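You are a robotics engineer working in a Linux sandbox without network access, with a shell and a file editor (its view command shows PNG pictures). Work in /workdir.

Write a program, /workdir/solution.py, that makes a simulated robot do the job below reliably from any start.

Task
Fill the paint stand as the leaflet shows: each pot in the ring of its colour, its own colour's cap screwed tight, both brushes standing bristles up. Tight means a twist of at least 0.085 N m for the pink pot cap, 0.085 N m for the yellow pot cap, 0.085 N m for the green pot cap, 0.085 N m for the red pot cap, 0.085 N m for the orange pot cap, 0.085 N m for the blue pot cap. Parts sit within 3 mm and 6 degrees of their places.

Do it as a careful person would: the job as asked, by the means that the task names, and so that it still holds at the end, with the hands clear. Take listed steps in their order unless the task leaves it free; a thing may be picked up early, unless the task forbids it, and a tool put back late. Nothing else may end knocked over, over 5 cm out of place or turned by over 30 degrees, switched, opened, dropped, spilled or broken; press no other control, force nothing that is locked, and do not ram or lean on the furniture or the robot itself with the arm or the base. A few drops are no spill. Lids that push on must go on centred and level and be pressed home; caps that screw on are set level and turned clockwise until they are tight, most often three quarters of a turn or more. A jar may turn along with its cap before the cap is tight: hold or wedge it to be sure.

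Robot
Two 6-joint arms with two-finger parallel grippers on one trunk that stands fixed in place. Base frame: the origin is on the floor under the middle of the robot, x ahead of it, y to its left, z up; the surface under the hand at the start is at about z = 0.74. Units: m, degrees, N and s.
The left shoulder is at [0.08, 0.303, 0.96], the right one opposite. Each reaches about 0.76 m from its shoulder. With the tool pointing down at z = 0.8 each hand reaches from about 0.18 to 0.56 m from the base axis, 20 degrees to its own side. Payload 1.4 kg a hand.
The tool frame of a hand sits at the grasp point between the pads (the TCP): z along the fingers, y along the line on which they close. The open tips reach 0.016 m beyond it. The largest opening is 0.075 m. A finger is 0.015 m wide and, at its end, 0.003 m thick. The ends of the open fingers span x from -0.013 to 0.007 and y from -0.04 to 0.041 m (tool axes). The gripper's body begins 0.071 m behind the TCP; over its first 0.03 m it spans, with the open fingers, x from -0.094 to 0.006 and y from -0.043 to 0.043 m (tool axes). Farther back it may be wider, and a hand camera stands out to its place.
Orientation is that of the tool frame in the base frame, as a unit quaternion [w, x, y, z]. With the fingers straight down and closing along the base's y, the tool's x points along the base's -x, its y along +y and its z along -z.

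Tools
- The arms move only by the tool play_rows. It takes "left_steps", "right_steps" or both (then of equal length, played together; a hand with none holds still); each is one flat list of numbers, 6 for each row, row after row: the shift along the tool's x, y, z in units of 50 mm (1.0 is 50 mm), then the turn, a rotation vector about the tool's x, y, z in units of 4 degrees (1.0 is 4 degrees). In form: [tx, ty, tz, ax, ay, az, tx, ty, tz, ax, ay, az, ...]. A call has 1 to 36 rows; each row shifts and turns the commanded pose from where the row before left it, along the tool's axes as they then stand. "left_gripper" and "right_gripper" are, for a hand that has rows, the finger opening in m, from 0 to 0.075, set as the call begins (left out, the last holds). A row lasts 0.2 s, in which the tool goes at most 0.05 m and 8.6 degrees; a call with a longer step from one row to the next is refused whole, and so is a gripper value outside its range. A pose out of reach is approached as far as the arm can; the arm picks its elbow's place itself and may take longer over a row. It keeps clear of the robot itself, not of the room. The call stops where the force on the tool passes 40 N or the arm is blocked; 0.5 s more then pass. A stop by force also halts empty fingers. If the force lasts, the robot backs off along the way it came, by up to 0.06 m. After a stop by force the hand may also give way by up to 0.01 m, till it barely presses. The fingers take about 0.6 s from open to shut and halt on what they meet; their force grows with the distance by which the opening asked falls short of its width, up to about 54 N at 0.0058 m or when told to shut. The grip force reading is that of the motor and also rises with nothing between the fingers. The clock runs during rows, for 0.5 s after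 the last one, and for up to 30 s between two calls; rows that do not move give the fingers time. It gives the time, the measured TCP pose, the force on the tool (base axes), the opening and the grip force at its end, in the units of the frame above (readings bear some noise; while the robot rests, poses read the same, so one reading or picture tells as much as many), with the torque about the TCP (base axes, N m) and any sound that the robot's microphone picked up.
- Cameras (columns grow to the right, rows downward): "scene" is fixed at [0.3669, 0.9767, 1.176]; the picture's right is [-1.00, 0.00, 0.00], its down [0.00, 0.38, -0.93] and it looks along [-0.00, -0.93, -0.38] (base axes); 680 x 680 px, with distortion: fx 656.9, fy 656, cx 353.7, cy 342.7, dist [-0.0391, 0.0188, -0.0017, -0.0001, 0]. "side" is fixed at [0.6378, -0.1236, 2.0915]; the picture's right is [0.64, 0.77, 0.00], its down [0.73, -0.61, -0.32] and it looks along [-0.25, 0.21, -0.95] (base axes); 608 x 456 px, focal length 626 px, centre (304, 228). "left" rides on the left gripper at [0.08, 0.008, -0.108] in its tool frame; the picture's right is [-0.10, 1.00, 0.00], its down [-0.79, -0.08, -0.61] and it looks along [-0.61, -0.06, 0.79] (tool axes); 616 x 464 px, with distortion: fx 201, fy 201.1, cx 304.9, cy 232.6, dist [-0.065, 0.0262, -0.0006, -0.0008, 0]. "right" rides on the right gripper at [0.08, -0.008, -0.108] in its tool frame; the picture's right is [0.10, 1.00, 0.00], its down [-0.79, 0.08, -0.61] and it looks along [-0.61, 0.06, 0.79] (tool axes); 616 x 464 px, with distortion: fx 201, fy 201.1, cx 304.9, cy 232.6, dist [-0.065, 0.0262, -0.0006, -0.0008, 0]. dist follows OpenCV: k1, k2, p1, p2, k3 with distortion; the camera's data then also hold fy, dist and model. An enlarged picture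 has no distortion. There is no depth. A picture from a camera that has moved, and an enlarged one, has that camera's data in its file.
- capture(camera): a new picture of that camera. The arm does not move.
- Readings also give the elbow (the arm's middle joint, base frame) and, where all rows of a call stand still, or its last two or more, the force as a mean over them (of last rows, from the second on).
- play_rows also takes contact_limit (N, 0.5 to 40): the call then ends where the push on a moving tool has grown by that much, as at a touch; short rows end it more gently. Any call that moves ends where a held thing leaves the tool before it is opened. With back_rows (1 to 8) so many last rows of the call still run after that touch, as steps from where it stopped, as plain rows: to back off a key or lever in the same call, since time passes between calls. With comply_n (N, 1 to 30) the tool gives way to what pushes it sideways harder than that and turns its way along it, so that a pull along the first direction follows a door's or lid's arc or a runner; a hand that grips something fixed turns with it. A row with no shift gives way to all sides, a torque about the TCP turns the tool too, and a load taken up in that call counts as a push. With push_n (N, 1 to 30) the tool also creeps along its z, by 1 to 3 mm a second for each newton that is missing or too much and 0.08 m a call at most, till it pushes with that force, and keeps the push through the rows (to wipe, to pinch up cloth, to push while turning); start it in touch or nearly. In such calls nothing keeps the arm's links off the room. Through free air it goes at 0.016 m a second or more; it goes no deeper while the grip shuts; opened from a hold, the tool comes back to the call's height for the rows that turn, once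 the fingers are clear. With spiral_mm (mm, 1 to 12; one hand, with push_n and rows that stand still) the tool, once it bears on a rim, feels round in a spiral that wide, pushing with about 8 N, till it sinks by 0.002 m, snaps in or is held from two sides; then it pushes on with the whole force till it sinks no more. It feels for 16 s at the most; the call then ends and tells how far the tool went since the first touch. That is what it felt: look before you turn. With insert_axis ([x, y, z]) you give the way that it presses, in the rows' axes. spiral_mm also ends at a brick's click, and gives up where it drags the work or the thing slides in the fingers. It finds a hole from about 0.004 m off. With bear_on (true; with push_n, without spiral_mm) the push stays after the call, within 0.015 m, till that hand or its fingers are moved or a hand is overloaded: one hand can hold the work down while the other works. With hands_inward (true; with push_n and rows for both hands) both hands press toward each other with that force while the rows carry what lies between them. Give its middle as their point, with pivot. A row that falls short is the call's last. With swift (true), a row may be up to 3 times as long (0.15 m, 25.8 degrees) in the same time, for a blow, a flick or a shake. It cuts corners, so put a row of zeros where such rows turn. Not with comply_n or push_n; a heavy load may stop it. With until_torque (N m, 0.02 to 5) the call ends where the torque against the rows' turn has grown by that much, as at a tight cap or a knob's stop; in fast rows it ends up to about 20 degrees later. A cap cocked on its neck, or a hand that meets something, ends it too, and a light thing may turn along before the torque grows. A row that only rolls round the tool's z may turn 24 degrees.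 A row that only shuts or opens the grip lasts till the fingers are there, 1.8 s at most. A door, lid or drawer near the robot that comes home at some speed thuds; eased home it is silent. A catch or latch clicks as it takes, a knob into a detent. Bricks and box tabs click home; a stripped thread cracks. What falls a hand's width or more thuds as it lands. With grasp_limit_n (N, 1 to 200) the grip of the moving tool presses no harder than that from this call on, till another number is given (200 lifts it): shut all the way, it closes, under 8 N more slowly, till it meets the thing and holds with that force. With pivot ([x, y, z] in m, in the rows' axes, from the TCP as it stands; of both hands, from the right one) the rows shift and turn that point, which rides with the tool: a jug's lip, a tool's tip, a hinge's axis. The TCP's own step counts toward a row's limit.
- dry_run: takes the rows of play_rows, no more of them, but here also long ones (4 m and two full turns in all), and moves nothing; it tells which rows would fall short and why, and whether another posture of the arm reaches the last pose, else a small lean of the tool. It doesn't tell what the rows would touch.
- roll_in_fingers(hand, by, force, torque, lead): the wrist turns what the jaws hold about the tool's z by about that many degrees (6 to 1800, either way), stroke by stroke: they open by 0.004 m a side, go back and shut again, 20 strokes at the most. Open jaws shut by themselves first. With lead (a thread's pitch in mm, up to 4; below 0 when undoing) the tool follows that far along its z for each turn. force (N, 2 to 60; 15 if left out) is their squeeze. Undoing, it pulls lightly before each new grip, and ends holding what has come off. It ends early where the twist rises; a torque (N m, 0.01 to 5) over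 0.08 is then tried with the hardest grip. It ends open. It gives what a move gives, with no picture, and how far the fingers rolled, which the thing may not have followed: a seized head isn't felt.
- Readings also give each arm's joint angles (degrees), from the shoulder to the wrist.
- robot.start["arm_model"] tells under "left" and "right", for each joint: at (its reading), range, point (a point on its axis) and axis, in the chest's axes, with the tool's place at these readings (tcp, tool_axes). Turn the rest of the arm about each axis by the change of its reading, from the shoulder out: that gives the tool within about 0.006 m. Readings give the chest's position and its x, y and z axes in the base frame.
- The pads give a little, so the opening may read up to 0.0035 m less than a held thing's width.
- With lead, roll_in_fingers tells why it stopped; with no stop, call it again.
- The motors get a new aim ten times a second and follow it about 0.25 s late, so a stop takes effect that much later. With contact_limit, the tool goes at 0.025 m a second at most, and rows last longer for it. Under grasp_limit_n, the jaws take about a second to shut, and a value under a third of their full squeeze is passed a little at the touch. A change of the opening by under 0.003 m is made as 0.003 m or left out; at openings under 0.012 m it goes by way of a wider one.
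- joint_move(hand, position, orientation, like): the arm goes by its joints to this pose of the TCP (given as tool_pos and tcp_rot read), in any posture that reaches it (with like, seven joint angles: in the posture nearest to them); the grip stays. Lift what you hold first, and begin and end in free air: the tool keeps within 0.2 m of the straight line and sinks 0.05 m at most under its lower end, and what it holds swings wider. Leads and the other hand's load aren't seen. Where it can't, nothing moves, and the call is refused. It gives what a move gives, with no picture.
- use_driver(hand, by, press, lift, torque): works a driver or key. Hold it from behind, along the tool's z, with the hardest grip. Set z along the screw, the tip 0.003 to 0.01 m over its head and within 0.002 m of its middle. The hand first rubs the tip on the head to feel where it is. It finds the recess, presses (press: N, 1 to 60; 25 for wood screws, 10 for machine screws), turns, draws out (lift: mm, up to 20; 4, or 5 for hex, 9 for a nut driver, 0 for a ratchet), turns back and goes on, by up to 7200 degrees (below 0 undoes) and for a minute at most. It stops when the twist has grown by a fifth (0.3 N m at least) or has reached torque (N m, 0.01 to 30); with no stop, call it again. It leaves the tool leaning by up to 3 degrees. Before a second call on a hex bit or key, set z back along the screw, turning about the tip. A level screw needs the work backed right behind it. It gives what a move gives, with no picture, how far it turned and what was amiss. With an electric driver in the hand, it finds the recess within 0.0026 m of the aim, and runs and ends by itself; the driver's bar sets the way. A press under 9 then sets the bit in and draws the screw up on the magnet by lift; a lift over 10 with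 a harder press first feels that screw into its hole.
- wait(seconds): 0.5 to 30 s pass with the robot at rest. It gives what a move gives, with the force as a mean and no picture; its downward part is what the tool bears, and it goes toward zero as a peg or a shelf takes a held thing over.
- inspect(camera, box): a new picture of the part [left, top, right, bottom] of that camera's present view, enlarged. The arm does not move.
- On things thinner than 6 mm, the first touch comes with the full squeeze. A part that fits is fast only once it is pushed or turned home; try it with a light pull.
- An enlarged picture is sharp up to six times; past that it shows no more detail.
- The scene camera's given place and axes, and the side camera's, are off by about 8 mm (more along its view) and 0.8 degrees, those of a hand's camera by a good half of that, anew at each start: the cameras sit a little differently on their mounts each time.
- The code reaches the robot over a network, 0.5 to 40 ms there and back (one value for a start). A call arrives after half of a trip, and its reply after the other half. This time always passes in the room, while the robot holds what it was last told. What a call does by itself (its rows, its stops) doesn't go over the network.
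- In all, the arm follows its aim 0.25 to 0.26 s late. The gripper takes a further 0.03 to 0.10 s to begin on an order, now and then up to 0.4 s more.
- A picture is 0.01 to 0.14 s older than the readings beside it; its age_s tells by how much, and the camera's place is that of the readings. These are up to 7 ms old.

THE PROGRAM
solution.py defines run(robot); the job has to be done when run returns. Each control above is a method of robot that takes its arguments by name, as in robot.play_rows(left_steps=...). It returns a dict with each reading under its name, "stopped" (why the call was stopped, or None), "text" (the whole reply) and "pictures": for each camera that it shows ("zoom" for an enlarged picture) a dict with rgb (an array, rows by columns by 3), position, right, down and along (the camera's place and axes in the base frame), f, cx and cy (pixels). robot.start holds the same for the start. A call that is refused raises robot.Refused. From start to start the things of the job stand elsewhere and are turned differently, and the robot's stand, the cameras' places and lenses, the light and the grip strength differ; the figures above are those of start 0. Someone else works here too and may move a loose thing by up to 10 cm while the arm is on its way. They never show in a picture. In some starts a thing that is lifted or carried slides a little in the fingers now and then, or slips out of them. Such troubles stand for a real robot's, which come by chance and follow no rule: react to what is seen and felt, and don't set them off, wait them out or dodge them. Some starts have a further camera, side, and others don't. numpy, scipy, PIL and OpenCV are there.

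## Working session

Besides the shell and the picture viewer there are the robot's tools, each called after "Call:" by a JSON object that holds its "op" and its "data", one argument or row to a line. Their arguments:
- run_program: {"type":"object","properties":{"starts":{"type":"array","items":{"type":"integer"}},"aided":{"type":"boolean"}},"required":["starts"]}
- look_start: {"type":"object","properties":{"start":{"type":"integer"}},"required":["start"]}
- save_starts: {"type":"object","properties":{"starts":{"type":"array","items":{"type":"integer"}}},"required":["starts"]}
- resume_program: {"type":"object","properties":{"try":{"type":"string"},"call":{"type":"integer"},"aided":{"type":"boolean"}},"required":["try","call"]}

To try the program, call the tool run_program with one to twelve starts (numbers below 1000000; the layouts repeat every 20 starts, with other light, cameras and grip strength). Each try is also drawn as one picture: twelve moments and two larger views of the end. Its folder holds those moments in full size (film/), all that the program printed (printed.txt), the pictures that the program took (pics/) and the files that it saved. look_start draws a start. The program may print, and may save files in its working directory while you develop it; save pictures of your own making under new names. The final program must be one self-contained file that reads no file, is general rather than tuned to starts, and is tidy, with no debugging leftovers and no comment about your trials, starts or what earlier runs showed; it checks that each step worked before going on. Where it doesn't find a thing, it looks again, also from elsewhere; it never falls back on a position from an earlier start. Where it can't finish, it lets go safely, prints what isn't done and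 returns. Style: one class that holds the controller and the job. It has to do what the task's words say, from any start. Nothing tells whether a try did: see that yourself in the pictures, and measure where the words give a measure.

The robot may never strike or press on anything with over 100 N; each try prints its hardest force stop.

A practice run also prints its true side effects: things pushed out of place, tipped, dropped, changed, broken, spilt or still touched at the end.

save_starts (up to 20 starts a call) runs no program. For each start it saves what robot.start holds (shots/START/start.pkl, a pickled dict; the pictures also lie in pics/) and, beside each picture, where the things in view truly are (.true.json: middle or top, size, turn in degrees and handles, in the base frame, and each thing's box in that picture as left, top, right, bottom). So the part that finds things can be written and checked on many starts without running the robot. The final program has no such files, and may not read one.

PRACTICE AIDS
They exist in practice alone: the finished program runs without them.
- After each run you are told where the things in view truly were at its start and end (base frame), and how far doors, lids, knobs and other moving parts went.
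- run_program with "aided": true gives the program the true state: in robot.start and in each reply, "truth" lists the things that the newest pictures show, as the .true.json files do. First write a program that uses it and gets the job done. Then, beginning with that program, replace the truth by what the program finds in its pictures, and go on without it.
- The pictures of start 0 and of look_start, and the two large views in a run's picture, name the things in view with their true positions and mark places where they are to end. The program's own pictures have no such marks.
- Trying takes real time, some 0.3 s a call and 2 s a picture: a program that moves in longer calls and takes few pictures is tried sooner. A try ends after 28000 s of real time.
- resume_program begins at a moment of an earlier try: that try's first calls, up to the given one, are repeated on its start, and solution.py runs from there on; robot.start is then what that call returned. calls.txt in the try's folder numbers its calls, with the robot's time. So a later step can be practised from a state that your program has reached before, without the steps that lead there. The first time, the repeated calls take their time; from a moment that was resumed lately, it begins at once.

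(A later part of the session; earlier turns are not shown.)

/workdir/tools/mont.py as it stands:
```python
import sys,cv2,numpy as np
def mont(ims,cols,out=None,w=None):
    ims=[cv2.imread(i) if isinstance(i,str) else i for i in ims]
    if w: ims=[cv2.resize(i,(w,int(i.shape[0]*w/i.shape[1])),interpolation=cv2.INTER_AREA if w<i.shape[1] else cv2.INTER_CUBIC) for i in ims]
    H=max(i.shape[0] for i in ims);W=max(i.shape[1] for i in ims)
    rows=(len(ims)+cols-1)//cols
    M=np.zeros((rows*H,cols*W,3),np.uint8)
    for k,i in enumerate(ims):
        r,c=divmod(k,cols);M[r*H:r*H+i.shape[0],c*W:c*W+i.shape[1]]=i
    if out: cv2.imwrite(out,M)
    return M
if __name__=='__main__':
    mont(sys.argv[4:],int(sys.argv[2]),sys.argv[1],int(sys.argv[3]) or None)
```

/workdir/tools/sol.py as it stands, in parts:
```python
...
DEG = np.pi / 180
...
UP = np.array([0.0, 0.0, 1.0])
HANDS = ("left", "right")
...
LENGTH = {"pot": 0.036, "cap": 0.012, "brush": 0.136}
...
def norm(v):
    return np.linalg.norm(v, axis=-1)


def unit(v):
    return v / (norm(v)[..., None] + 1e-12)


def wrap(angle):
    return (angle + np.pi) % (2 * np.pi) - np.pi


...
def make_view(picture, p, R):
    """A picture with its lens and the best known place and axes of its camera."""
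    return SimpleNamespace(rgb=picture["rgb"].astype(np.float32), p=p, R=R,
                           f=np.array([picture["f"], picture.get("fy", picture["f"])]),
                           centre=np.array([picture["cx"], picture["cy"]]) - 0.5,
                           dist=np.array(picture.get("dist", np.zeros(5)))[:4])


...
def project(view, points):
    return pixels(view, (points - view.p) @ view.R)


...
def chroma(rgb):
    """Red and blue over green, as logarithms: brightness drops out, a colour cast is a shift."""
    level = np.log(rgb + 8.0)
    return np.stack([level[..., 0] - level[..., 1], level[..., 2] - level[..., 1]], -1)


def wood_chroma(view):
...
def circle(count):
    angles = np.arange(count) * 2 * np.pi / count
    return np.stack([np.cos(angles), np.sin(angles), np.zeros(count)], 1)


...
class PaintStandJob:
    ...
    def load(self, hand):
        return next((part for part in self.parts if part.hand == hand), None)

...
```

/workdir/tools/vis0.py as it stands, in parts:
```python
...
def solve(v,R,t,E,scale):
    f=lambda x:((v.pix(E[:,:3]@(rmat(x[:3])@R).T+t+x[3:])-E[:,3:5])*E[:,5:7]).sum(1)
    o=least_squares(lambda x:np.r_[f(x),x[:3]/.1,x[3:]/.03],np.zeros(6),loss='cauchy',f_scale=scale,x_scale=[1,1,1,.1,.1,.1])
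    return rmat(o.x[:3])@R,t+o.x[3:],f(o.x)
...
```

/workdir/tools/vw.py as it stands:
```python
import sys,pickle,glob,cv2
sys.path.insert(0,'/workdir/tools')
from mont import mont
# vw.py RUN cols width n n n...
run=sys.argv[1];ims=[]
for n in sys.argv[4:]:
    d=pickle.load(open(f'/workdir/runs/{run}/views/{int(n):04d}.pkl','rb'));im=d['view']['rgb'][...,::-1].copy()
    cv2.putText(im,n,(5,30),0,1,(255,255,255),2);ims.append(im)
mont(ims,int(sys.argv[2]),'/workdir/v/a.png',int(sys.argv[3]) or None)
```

Call:
{"op": "run_program", "data": {
  "starts": [8,9,13,16,22],
  "aided": true
}}

```text
start 8: the program ran to its end; ended at 149 s after 126 calls; force stops 0; side effects: none; picture: runs/030_start8/film.png
truly, at the start (base frame, m): paint stand middle [0.363, 0.077, 0.757], turned 167.0 degrees; pink paint pot middle [0.399, 0.391, 0.763], turned -50.0 degrees; yellow paint pot middle [0.241, 0.42, 0.763], turned -150.0 degrees; green paint pot middle [0.304, 0.317, 0.763], turned -75.0 degrees; red paint pot middle [0.383, 0.303, 0.763], turned -25.0 degrees; orange paint pot middle [0.225, 0.332, 0.763], turned -125.0 degrees; blue paint pot middle [0.3, 0.391, 0.763], turned -10.0 degrees; chubby brush middle [0.321, -0.248, 0.762], turned -86.0 degrees; chubby brush middle [0.324, -0.294, 0.762], turned -86.0 degrees; pink pot cap middle [0.254, -0.203, 0.751], turned -126.0 degrees; yellow pot cap middle [0.406, -0.193, 0.751], turned -46.0 degrees; green pot cap middle [0.311, -0.145, 0.751], turned -106.0 degrees; red pot cap middle [0.235, -0.15, 0.751], turned -146.0 degrees; orange pot cap middle [0.33, -0.198, 0.751], turned -86.0 degrees; blue pot cap middle [0.387, -0.141, 0.751], turned -66.0 degrees; pot tray middle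 [0.312, 0.361, 0.747], turned -100.0 degrees
truly, at the end (base frame, m): paint stand middle [0.363, 0.077, 0.757], turned 167.0 degrees; pink paint pot middle [0.399, 0.391, 0.763], turned -50.0 degrees; yellow paint pot middle [0.241, 0.42, 0.763], turned -150.0 degrees; green paint pot middle [0.304, 0.317, 0.763], turned -75.0 degrees; red paint pot middle [0.383, 0.303, 0.763], turned -25.0 degrees; orange paint pot middle [0.225, 0.332, 0.763], turned -125.0 degrees; blue paint pot middle [0.3, 0.391, 0.763], turned -10.0 degrees; chubby brush middle [0.321, -0.248, 0.762], turned -86.0 degrees; chubby brush middle [0.324, -0.294, 0.762], turned -86.0 degrees; pink pot cap middle [0.254, -0.203, 0.751], turned -126.0 degrees; yellow pot cap middle [0.406, -0.193, 0.751], turned -46.0 degrees; green pot cap middle [0.311, -0.145, 0.751], turned -106.0 degrees; red pot cap middle [0.235, -0.15, 0.751], turned -146.0 degrees; orange pot cap middle [0.33, -0.198, 0.751], turned -86.0 degrees; blue pot cap middle [0.387, -0.141, 0.751], turned -66.0 degrees; blue plug middle [0.427, -0.513, 0.746], turned -90.0 degrees

start 9: the program ran to its end; ended at 154 s after 126 calls; force stops 0; side effects: none; picture: runs/030_start9/film.png
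truly, at the start (base frame, m): paint stand middle [0.575, 0.037, 0.757], turned -24.0 degrees; pink paint pot middle [0.606, 0.385, 0.763], turned -32.0 degrees; yellow paint pot middle [0.448, 0.362, 0.763], turned -132.0 degrees; green paint pot middle [0.533, 0.274, 0.763], turned -15.0 degrees; red paint pot middle [0.619, 0.295, 0.763], turned -7.0 degrees; orange paint pot middle [0.46, 0.273, 0.763], turned -107.0 degrees; blue paint pot middle [0.526, 0.338, 0.763], turned 112.0 degrees; chubby brush middle [0.53, -0.295, 0.762], turned -88.0 degrees; chubby brush middle [0.532, -0.341, 0.762], turned -88.0 degrees; pink pot cap middle [0.464, -0.249, 0.751], turned -128.0 degrees; yellow pot cap middle [0.616, -0.242, 0.751], turned -48.0 degrees; green pot cap middle [0.521, -0.192, 0.751], turned -108.0 degrees; red pot cap middle [0.445, -0.196, 0.751], turned -148.0 degrees; orange pot cap middle [0.54, -0.246, 0.751], turned -88.0 degrees; blue pot cap middle [0.597, -0.189, 0.751], turned -68.0 degrees; cap tray middle [0.532, -0.26, 0.75], turned -88.0 degrees
truly, at the end (base frame, m): paint stand middle [0.575, 0.037, 0.757], turned -24.0 degrees; pink paint pot middle [0.606, 0.385, 0.763], turned -32.0 degrees; yellow paint pot middle [0.448, 0.362, 0.763], turned -132.0 degrees; green paint pot middle [0.533, 0.274, 0.763], turned -15.0 degrees; red paint pot middle [0.619, 0.295, 0.763], turned -7.0 degrees; orange paint pot middle [0.46, 0.273, 0.763], turned -107.0 degrees; blue paint pot middle [0.526, 0.338, 0.763], turned 112.0 degrees; chubby brush middle [0.53, -0.295, 0.762], turned -88.0 degrees; chubby brush middle [0.532, -0.341, 0.762], turned -88.0 degrees; pink pot cap middle [0.464, -0.249, 0.751], turned -128.0 degrees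; yellow pot cap middle [0.616, -0.242, 0.751], turned -48.0 degrees; green pot cap middle [0.551, -0.185, 0.751], turned -108.0 degrees; red pot cap middle [0.445, -0.196, 0.751], turned -148.0 degrees; orange pot cap middle [0.54, -0.246, 0.751], turned -88.0 degrees; blue pot cap middle [0.597, -0.189, 0.751], turned -68.0 degrees; pot tray middle [0.533, 0.329, 0.747], turned -82.0 degrees

start 13: the program ran to its end; ended at 153 s after 126 calls; force stops 0; side effects: none; picture: runs/030_start13/film.png
truly, at the start (base frame, m): paint stand middle [0.571, -0.016, 0.757], turned -78.0 degrees; pink paint pot middle [0.579, 0.327, 0.763], turned -41.0 degrees; yellow paint pot middle [0.419, 0.331, 0.763], turned -141.0 degrees; green paint pot middle [0.486, 0.261, 0.763], turned -23.0 degrees; red paint pot middle [0.577, 0.237, 0.763], turned -16.0 degrees; orange paint pot middle [0.417, 0.241, 0.763], turned -116.0 degrees; blue paint pot middle [0.499, 0.329, 0.763], turned -91.0 degrees; chubby brush middle [0.464, -0.352, 0.762], turned -93.0 degrees; chubby brush middle [0.461, -0.398, 0.762], turned -93.0 degrees; pink pot cap middle [0.403, -0.3, 0.751], turned -133.0 degrees; yellow pot cap middle [0.555, -0.308, 0.751], turned -53.0 degrees; green pot cap middle [0.466, -0.249, 0.751], turned -113.0 degrees; red pot cap middle [0.39, -0.245, 0.751], turned -153.0 degrees; orange pot cap middle [0.479, -0.304, 0.751], turned -93.0 degrees; blue pot cap middle [0.542, -0.254, 0.751], turned -73.0 degrees; cap tray middle [0.47, -0.318, 0.75], turned -93.0 degrees
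truly, at the end (base frame, m): paint stand middle [0.571, -0.016, 0.757], turned -78.0 degrees; pink paint pot middle [0.579, 0.327, 0.763], turned -41.0 degrees; yellow paint pot middle [0.419, 0.331, 0.763], turned -141.0 degrees; green paint pot middle [0.486, 0.261, 0.763], turned -23.0 degrees; red paint pot middle [0.577, 0.237, 0.763], turned -16.0 degrees; orange paint pot middle [0.417, 0.241, 0.763], turned -116.0 degrees; blue paint pot middle [0.499, 0.329, 0.763], turned -91.0 degrees; chubby brush middle [0.464, -0.352, 0.762], turned -93.0 degrees; chubby brush middle [0.461, -0.398, 0.762], turned -93.0 degrees; pink pot cap middle [0.403, -0.3, 0.751], turned -133.0 degrees; yellow pot cap middle [0.555, -0.308, 0.751], turned -53.0 degrees; green pot cap middle [0.466, -0.249, 0.751], turned -113.0 degrees; red pot cap middle [0.39, -0.245, 0.751], turned -153.0 degrees; orange pot cap middle [0.479, -0.304, 0.751], turned -93.0 degrees; blue pot cap middle [0.542, -0.254, 0.751], turned -73.0 degrees; cap tray middle [0.47, -0.318, 0.75], turned -93.0 degrees

start 16: the program ran to its end; ended at 151 s after 126 calls; force stops 0; side effects: none; picture: runs/030_start16/film.png
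truly, at the start (base frame, m): paint stand middle [0.328, -0.01, 0.757], turned -149.0 degrees; pink paint pot middle [0.415, 0.306, 0.763], turned -47.0 degrees; yellow paint pot middle [0.256, 0.325, 0.763], turned -147.0 degrees; green paint pot middle [0.344, 0.256, 0.763], turned -55.0 degrees; red paint pot middle [0.405, 0.217, 0.763], turned -22.0 degrees; orange paint pot middle [0.246, 0.236, 0.763], turned -122.0 degrees; blue paint pot middle [0.336, 0.316, 0.763], turned -97.0 degrees; chubby brush middle [0.327, -0.351, 0.762], turned -86.0 degrees; chubby brush middle [0.331, -0.396, 0.762], turned -86.0 degrees; pink pot cap middle [0.26, -0.306, 0.751], turned -126.0 degrees; yellow pot cap middle [0.411, -0.295, 0.751], turned -46.0 degrees; green pot cap middle [0.316, -0.248, 0.751], turned -106.0 degrees; red pot cap middle [0.24, -0.254, 0.751], turned -146.0 degrees; orange pot cap middle [0.336, -0.301, 0.751], turned -86.0 degrees; blue pot cap middle [0.391, -0.242, 0.751], turned -66.0 degrees; cap tray middle [0.329, -0.315, 0.75], turned -86.0 degrees
truly, at the end (base frame, m): paint stand middle [0.328, -0.01, 0.757], turned -149.0 degrees; pink paint pot middle [0.415, 0.306, 0.763], turned -47.0 degrees; yellow paint pot middle [0.256, 0.325, 0.763], turned -147.0 degrees; green paint pot middle [0.344, 0.256, 0.763], turned -55.0 degrees; red paint pot middle [0.405, 0.217, 0.763], turned -22.0 degrees; orange paint pot middle [0.246, 0.236, 0.763], turned -122.0 degrees; blue paint pot middle [0.336, 0.316, 0.763], turned -97.0 degrees; chubby brush middle [0.327, -0.351, 0.762], turned -86.0 degrees; chubby brush middle [0.331, -0.396, 0.762], turned -86.0 degrees; pink pot cap middle [0.26, -0.306, 0.751], turned -126.0 degrees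; yellow pot cap middle [0.411, -0.295, 0.751], turned -46.0 degrees; green pot cap middle [0.316, -0.248, 0.751], turned -106.0 degrees; red pot cap middle [0.24, -0.254, 0.751], turned -146.0 degrees; orange pot cap middle [0.336, -0.301, 0.751], turned -86.0 degrees; blue pot cap middle [0.391, -0.242, 0.751], turned -66.0 degrees; yellow plug middle [0.427, 0.513, 0.746], turned -90.0 degrees

start 22: the program ran to its end; ended at 155 s after 126 calls; force stops 0; side effects: none; picture: runs/030_start22/film.png
truly, at the start (base frame, m): paint stand middle [0.534, -0.04, 0.757], turned 13.0 degrees; pink paint pot middle [0.597, 0.34, 0.763], turned -36.0 degrees; yellow paint pot middle [0.438, 0.328, 0.763], turned -136.0 degrees; green paint pot middle [0.509, 0.258, 0.763], turned 117.0 degrees; red paint pot middle [0.604, 0.251, 0.763], turned -11.0 degrees; orange paint pot middle [0.444, 0.238, 0.763], turned -111.0 degrees; blue paint pot middle [0.494, 0.331, 0.763], turned 20.0 degrees; chubby brush middle [0.531, -0.35, 0.762], turned -90.0 degrees; chubby brush middle [0.531, -0.396, 0.762], turned -90.0 degrees; pink pot cap middle [0.467, -0.301, 0.751], turned -130.0 degrees; yellow pot cap middle [0.619, -0.301, 0.751], turned -50.0 degrees; green pot cap middle [0.527, -0.247, 0.751], turned -110.0 degrees; red pot cap middle [0.451, -0.247, 0.751], turned -150.0 degrees; orange pot cap middle [0.543, -0.301, 0.751], turned -90.0 degrees; blue pot cap middle [0.603, -0.247, 0.751], turned -70.0 degrees; pot tray middle [0.521, 0.289, 0.747], turned -86.0 degrees
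truly, at the end (base frame, m): paint stand middle [0.534, -0.04, 0.757], turned 13.0 degrees; pink paint pot middle [0.597, 0.34, 0.763], turned -36.0 degrees; yellow paint pot middle [0.438, 0.328, 0.763], turned -136.0 degrees; green paint pot middle [0.509, 0.258, 0.763], turned 117.0 degrees; red paint pot middle [0.604, 0.251, 0.763], turned -11.0 degrees; orange paint pot middle [0.444, 0.238, 0.763], turned -111.0 degrees; blue paint pot middle [0.494, 0.331, 0.763], turned 20.0 degrees; chubby brush middle [0.531, -0.35, 0.762], turned -90.0 degrees; chubby brush middle [0.531, -0.396, 0.762], turned -90.0 degrees; pink pot cap middle [0.467, -0.301, 0.751], turned -130.0 degrees; yellow pot cap middle [0.619, -0.301, 0.751], turned -50.0 degrees; green pot cap middle [0.527, -0.247, 0.751], turned -110.0 degrees; red pot cap middle [0.451, -0.247, 0.751], turned -150.0 degrees; orange pot cap middle [0.543, -0.301, 0.751], turned -90.0 degrees; blue pot cap middle [0.603, -0.247, 0.751], turned -70.0 degrees; cap tray middle [0.535, -0.315, 0.75], turned -90.0 degrees
```

```bash
cd /workdir && python3 tools/vw.py 029_start1 4 330 13 27 29 31 33 35 37 39
```

```text
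(no output)
```

View /workdir/v/a.png

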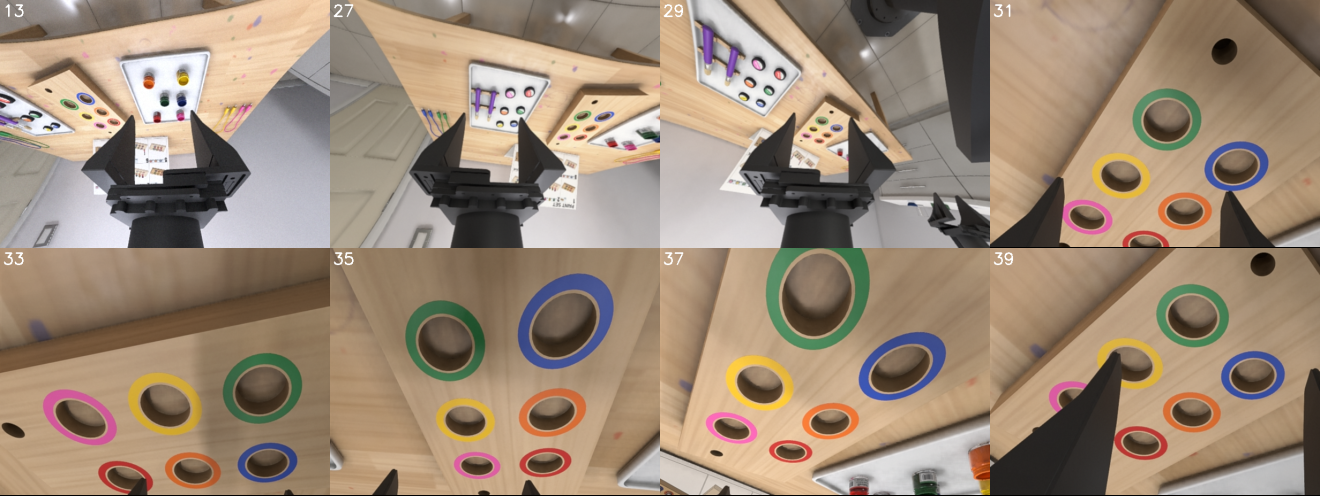

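```bash
cd /workdir && cat > tools/data.py <<'E'
import sys,glob; sys.path.insert(0,'/workdir/tools')
from sol import *
from mont import mont
def views(run):
    out=[]
    for f in sorted(glob.glob(f'/workdir/runs/{run}/views/*.pkl')):
        d=pickle.load(open(f,'rb')); d['n']=int(f[-8:-4]); d['run']=run; d['v']=SimpleNamespace(**d['view']); d['v'].rgb=d['v'].rgb.astype('f4'); out.append(d)
    return out
def one(run,n):
    d=pickle.load(open(f'/workdir/runs/{run}/views/{n:04d}.pkl','rb')); d['n']=n; d['run']=run; d['v']=SimpleNamespace(**d['view']); d['v'].rgb=d['v'].rgb.astype('f4'); return d
RUNS=['029_start1','030_start8','030_start9','030_start13','030_start16','030_start22']
def bgr(v): return np.clip(v.rgb,0,255).astype('u1')[...,::-1].copy()
def tfoot(d,kind,colour):
    return np.array(d['truth'][colour+(' paint pot' if kind=='pot' else ' pot cap')]['centre'])-UP*LENGTH[kind]/2
E
cat > /tmp/m.py <<'E'
from data import *
ims=[]
for r in RUNS:
    V=[d for d in views(r) if d['tag'] and ' ' in d['tag']]
    ims+=[bgr(d['v'])[:,76:540] for d in V[2::3]][:13]
mont(ims,13,'/workdir/v/a.png',118)
E
export PYTHONPATH=/workdir/tools; python3 /tmp/m.py
```

```text
Traceback (most recent call last):
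  File "/tmp/m.py", line 1, in <module>
    from data import *
  File "/workdir/tools/data.py", line 2, in <module>
    from sol import *
  File "/workdir/tools/sol.py", line 4, in <module>
    import cv2
ModuleNotFoundError: No module named 'cv2'
```

View /workdir/v/a.png

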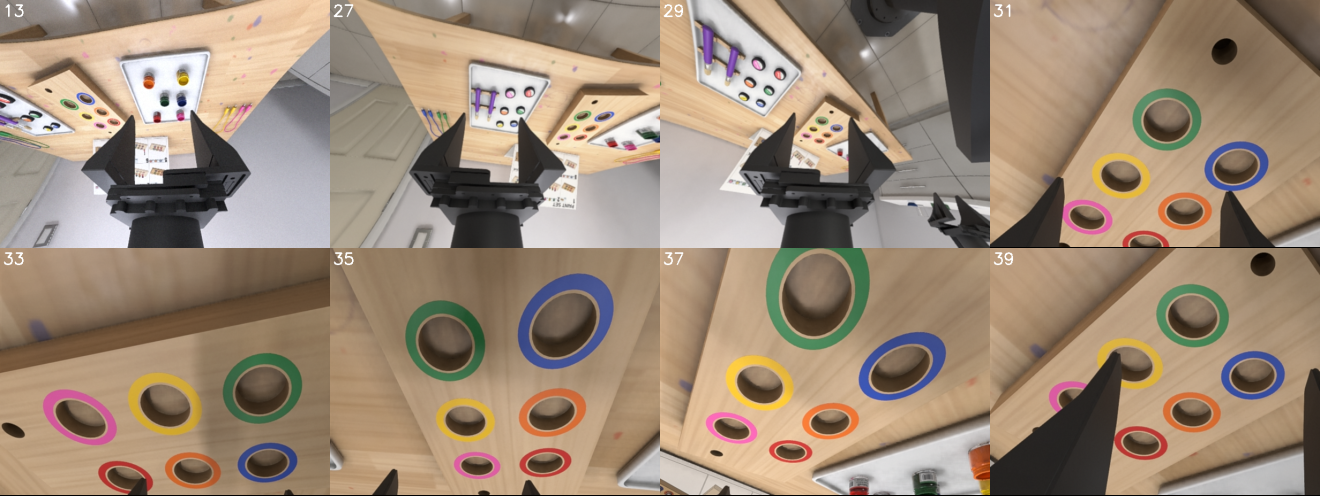

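```bash
cd /workdir && cp /tmp/m.py tools/t.py && rm v/a.png && python3 tools/t.py
```

```text
(no output)
```

View /workdir/v/a.png

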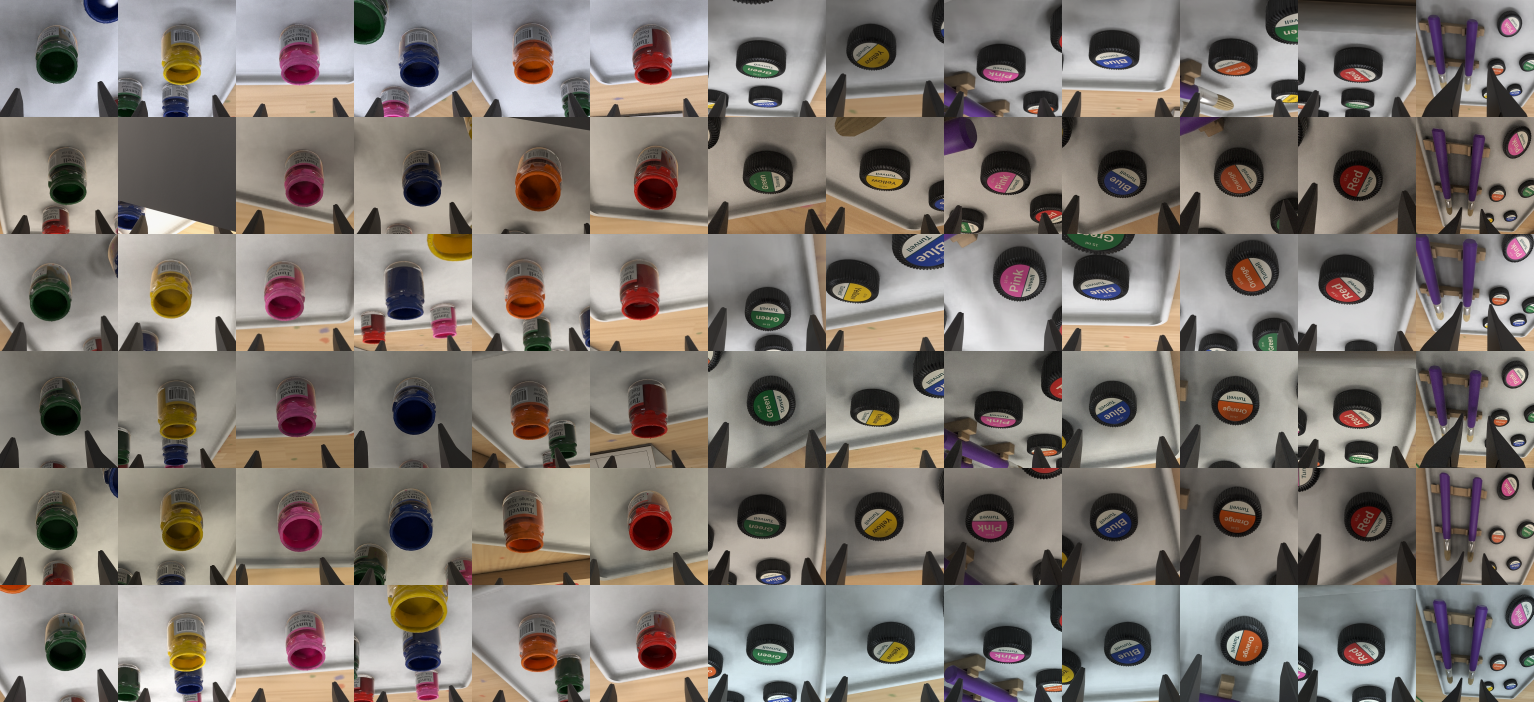

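```bash
cd /workdir && cat > tools/t.py <<'E'
from data import *
from kin import load
P=load(0)['pictures']
def ray(c,u):
    d=np.c_[c['right'],c['down'],c['along']]@[(u[0]-c['cx'])/c['f'],(u[1]-c['cy'])/c['f'],1]; return np.array(c['position']),unit(d)
def tri(a,b):
    A=sum(np.eye(3)-np.outer(d,d) for p,d in (a,b)); return np.linalg.solve(A,sum((np.eye(3)-np.outer(d,d))@p for p,d in (a,b)))
print(tri(ray(P['scene'],(540,415)),ray(P['side'],(358,100))),tri(ray(P['scene'],(447,242)),ray(P['side'],(33,349))), tri(ray(P['scene'],(535,470)),ray(P['side'],(355,112))))
print(one('030_start8',60)['v'].p)
# colour statistics
import collections
S=collections.defaultdict(list)
for r in RUNS:
    V=views(r); W={h:np.median([wood_chroma(d['v']) for d in V if d['hand']==h and d['tag']=='stand'],0) for h in HANDS}
    print(r,W,[wood_chroma(d['v']) for d in V if d['tag']=='survey'][::2])
    V=[d for d in V if d['tag'] and ' ' in d['tag']]
    for d in V[2::3]:
        c,k=d['tag'].split(); v=d['v']; rgb=v.rgb[120:380:3,200:420:3].reshape(-1,3); t=chroma(rgb)-W[d['hand']]+[.18,-.29]
        m=(norm(t)>.4)&(rgb.max(1)>20)
        if m.sum()<50: continue
        a=np.arctan2(t[m,1],t[m,0]); a0=np.angle(np.exp(1j*a).sum()); 
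        S[k,c].append((*(np.percentile(wrap(a-a0),[10,50,90])+a0)/DEG,np.median(norm(t[m])),np.median(rgb[m].max(1))))
for k,v in S.items():
    v=np.array(v); print(k,'hue',np.round(v[:,1]).astype(int),'p10',np.round(v[:,0]).astype(int),'p90',np.round(v[:,2]).astype(int),'sat',np.round(v[:,3],1),'lev',v[:,4].astype(int))
E
python3 tools/t.py
```

```text
[0.1783 0.4196 0.8769] [ 0.1617 -0.426   0.8399] [0.1756 0.4209 0.8163]Traceback (most recent call last):
  File "/workdir/tools/t.py", line 9, in <module>
    print(one('030_start8',60)['v'].p)
          ~~~^^^^^^^^^^^^^^^^^
  File "/workdir/tools/data.py", line 10, in one
    d=pickle.load(open(f'/workdir/runs/{run}/views/{n:04d}.pkl','rb')); d['n']=n; d['run']=run; d['v']=SimpleNamespace(**d['view']); d['v'].rgb=d['v'].rgb.astype('f4'); return d
                  ~~~~^^^^^^^^^^^^^^^^^^^^^^^^^^^^^^^^^^^^^^^^^^^^^^^
FileNotFoundError: [Errno 2] No such file or directory: '/workdir/runs/030_start8/views/0060.pkl'
```

```bash
cd /workdir && sed -i "s/^print(one('030_start8',60).*/print([(d['n'],d['v'].p) for d in views('030_start8') if d['tag']=='yellow pot'])/" tools/t.py && python3 tools/t.py; python3 - <<'E'
import cv2
a=cv2.imread('/workdir/runs/030_start8/film.png'); print(a.shape)
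import glob; print(sorted(glob.glob('/workdir/runs/030_start8/film/*')))
E
```

```text
[0.1783 0.4196 0.8769] [ 0.1617 -0.426   0.8399] [0.1756 0.4209 0.8163]
[(58, array([0.1298, 0.3602, 0.9192])), (59, array([0.1298, 0.3602, 0.9192])), (61, array([0.1299, 0.3596, 0.8836]))]
029_start1 {'left': array([ 0.1413, -0.1621], dtype=float32), 'right': array([ 0.1592, -0.206 ], dtype=float32)} [array([ 0.1404, -0.1671], dtype=float32), array([ 0.171 , -0.2386], dtype=float32), array([ 0.1701, -0.2384], dtype=float32), array([ 0.1528, -0.2109], dtype=float32)]
030_start8 {'left': array([ 0.2144, -0.3034], dtype=float32), 'right': array([ 0.2231, -0.3037], dtype=float32)} [array([ 0.2155, -0.3185], dtype=float32), array([ 0.2329, -0.3381], dtype=float32), array([ 0.2328, -0.3395], dtype=float32), array([ 0.2273, -0.3185], dtype=float32)]
030_start9 {'left': array([ 0.1769, -0.2466], dtype=float32), 'right': array([ 0.1567, -0.2071], dtype=float32)} [array([ 0.1866, -0.2547], dtype=float32), array([ 0.1697, -0.2441], dtype=float32), array([ 0.1738, -0.2473], dtype=float32), array([ 0.1587, -0.2141], dtype=float32)]
030_start13 {'left': array([ 0.1811, -0.2877], dtype=float32), 'right': array([ 0.1661, -0.2699], dtype=float32)} [array([ 0.1888, -0.2877], dtype=float32), array([ 0.1803, -0.2982], dtype=float32), array([ 0.1823, -0.3017], dtype=float32), array([ 0.1697, -0.2707], dtype=float32)]
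030_start16 {'left': array([ 0.1898, -0.3202], dtype=float32), 'right': array([ 0.2028, -0.2794], dtype=float32)} [array([ 0.1922, -0.3302], dtype=float32), array([ 0.2128, -0.3126], dtype=float32), array([ 0.2131, -0.313 ], dtype=float32), array([ 0.2046, -0.2902], dtype=float32)]
030_start22 {'left': array([ 0.1628, -0.2202], dtype=float32), 'right': array([ 0.08  , -0.1848], dtype=float32)} [array([ 0.1628, -0.2281], dtype=float32), array([ 0.0968, -0.216 ], dtype=float32), array([ 0.0948, -0.2104], dtype=float32), array([ 0.0765, -0.1913], dtype=float32)]
('pot', 'green') hue [-135 -134 -134 -137 -137 -132] p10 [-139 -141 -139 -141 -140 -136] p90 [-128 -127 -127 -132 -129 -125] sat [0.7 0.6 0.7 0.7 0.7 0.6] lev [50 34 48 36 43 50]
('pot', 'yellow') hue [-80 -80 -79 -79 -81] p10 [-84 -83 -84 -84 -85] p90 [-70 -69 -70 -68 -71] sat [1.6 1.7 1.3 1.5 1.4] lev [122 119  87  87 139]
('pot', 'pink') hue [25 27 25 28 30 25] p10 [14 18 11 18 20 10] p90 [31 31 31 31 32 31] sat [0.9 1.  0.9 1.  1.1 0.9] lev [126  83 124  86 100 133]
('pot', 'blue') hue [108 108 107 109 111 -84] p10 [  94   99   24  101  102 -254] p90 [118 114 115 118 118 -80] sat [0.6 0.6 0.6 0.8 1.  1.2] lev [40 34 58 36 28 89]
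('pot', 'orange') hue [-50 -50 -49 -47 -47 -49] p10 [-62 -60 -60 -57 -58 -58] p90 [-31 -31 -32 -29 -28 -31] sat [1.3 1.4 1.2 1.1 0.9 1.2] lev [127  81 131  93 106 122]
('pot', 'red') hue [-8 -6 -8 -6 -3 -8] p10 [-12 -12 -15 -10 -11 -19] p90 [-2  0 -1  0  4 -2] sat [1.2 1.5 1.1 1.  1.7 1.4] lev [88 60 90 58 61 87]
('cap', 'green') hue [-140 -139 -140 -146 -140 -141] p10 [-141 -142 -142 -149 -143 -142] p90 [-133 -128 -134 -141 -136 -137] sat [0.8 0.7 0.9 1.1 0.7 0.8] lev [115  76  81  65  56 113]
('cap', 'yellow') hue [-80 -81 -81 -81 -81 -81] p10 [-81 -82 -82 -82 -83 -82] p90 [-77 -77 -59 -77 -78 -78] sat [1.4 1.3 1.4 1.3 1.5 1.5] lev [112 181 186 176 129 155]
('cap', 'pink') hue [27 27 26 27 28 27] p10 [21 22 21 20 23 19] p90 [28 28 26 28 29 28] sat [0.9 0.9 1.  0.9 1.  0.9] lev [186 165 152 166 119 184]
('cap', 'blue') hue [110 107 109 115 115 111] p10 [106 101 101 109 109 107] p90 [113 113 111 120 119 114] sat [0.6 0.6 0.6 0.7 0.7 0.6] lev [151  76 139  92  71  92]
('cap', 'orange') hue [-40 -33 -44 -45 -47 -45] p10 [-42 -39 -48 -50 -51 -49] p90 [-36 -28 -36 -39 -39 -40] sat [1.  0.8 1.1 1.1 1.2 1.1] lev [160 122 136 125 109 165]
('cap', 'red') hue [-6 -7 -6 -6 -6 -6] p10 [-13 -14 -11 -12 -12 -11] p90 [-5 -3 -5 -4 -4 -5] sat [1.  1.4 1.1 1.1 1.4 1.1] lev [173  88 163 176  85 163]
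('brush', 'purple') hue [54 55 55 55 54 55 56 56 56 56 55 53] p10 [-32  52 -33 -58 -37 -56 -35  52 -30  54 -31 -59] p90 [55 56 58 57 54 56 57 57 57 57 56 56] sat [0.8 0.8 0.8 0.8 0.8 0.8 0.8 0.8 0.8 0.8 0.8 0.7] lev [ 89  94  74  63  97 110  88  89  96  65 101 108]
(1000, 1280, 3)
['/workdir/runs/030_start8/film/00_0s.png', '/workdir/runs/030_start8/film/01_12s.png', '/workdir/runs/030_start8/film/02_24s.png', '/workdir/runs/030_start8/film/03_36s.png', '/workdir/runs/030_start8/film/04_48s.png', '/workdir/runs/030_start8/film/05_63s.png', '/workdir/runs/030_start8/film/06_81s.png', '/workdir/runs/030_start8/film/07_93s.png', '/workdir/runs/030_start8/film/08_108s.png', '/workdir/runs/030_start8/film/09_124s.png', '/workdir/runs/030_start8/film/10_141s.png', '/workdir/runs/030_start8/film/11_149s.png']
```

```bash
cd /workdir && cat > tools/t.py <<'E'
from data import *
from kin import load
import itertools
ims=[]
def draw(v):
    im=(255*(bgr(v)/255)**.6).astype('u1')
    C=np.array(list(itertools.product((-.04,.16),(-.42,.42),(.82,.87))))
    for a,b in itertools.combinations(range(8),2):
        if bin(a^b).count('1')==1:
            X=C[a]+np.linspace(0,1,60)[:,None]*(C[b]-C[a]); X=X[((X-v.p)@v.R)[:,2]>.05]
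            for u in project(v,X): cv2.circle(im,tuple(int(x) for x in u),1,(0,255,0),-1)
    return im
for s,c in ((0,'scene'),(8,'scene'),(11,'side')):
    z=load(s)['pictures'][c]; ims.append(draw(make_view(z,np.array(z['position']),np.c_[z['right'],z['down'],z['along']]))[-456:])
for r,n in (('030_start8',58),('030_start16',None),('030_start8',None)):
    d=one(r,n) if n else [d for d in views(r) if d['tag']==('red cap' if '8' in r else 'orange pot')][0]
    ims.append(draw(d['v']))
mont(ims,3,'/workdir/v/a.png',480)
E
python3 tools/t.py
```

```text
(no output)
```

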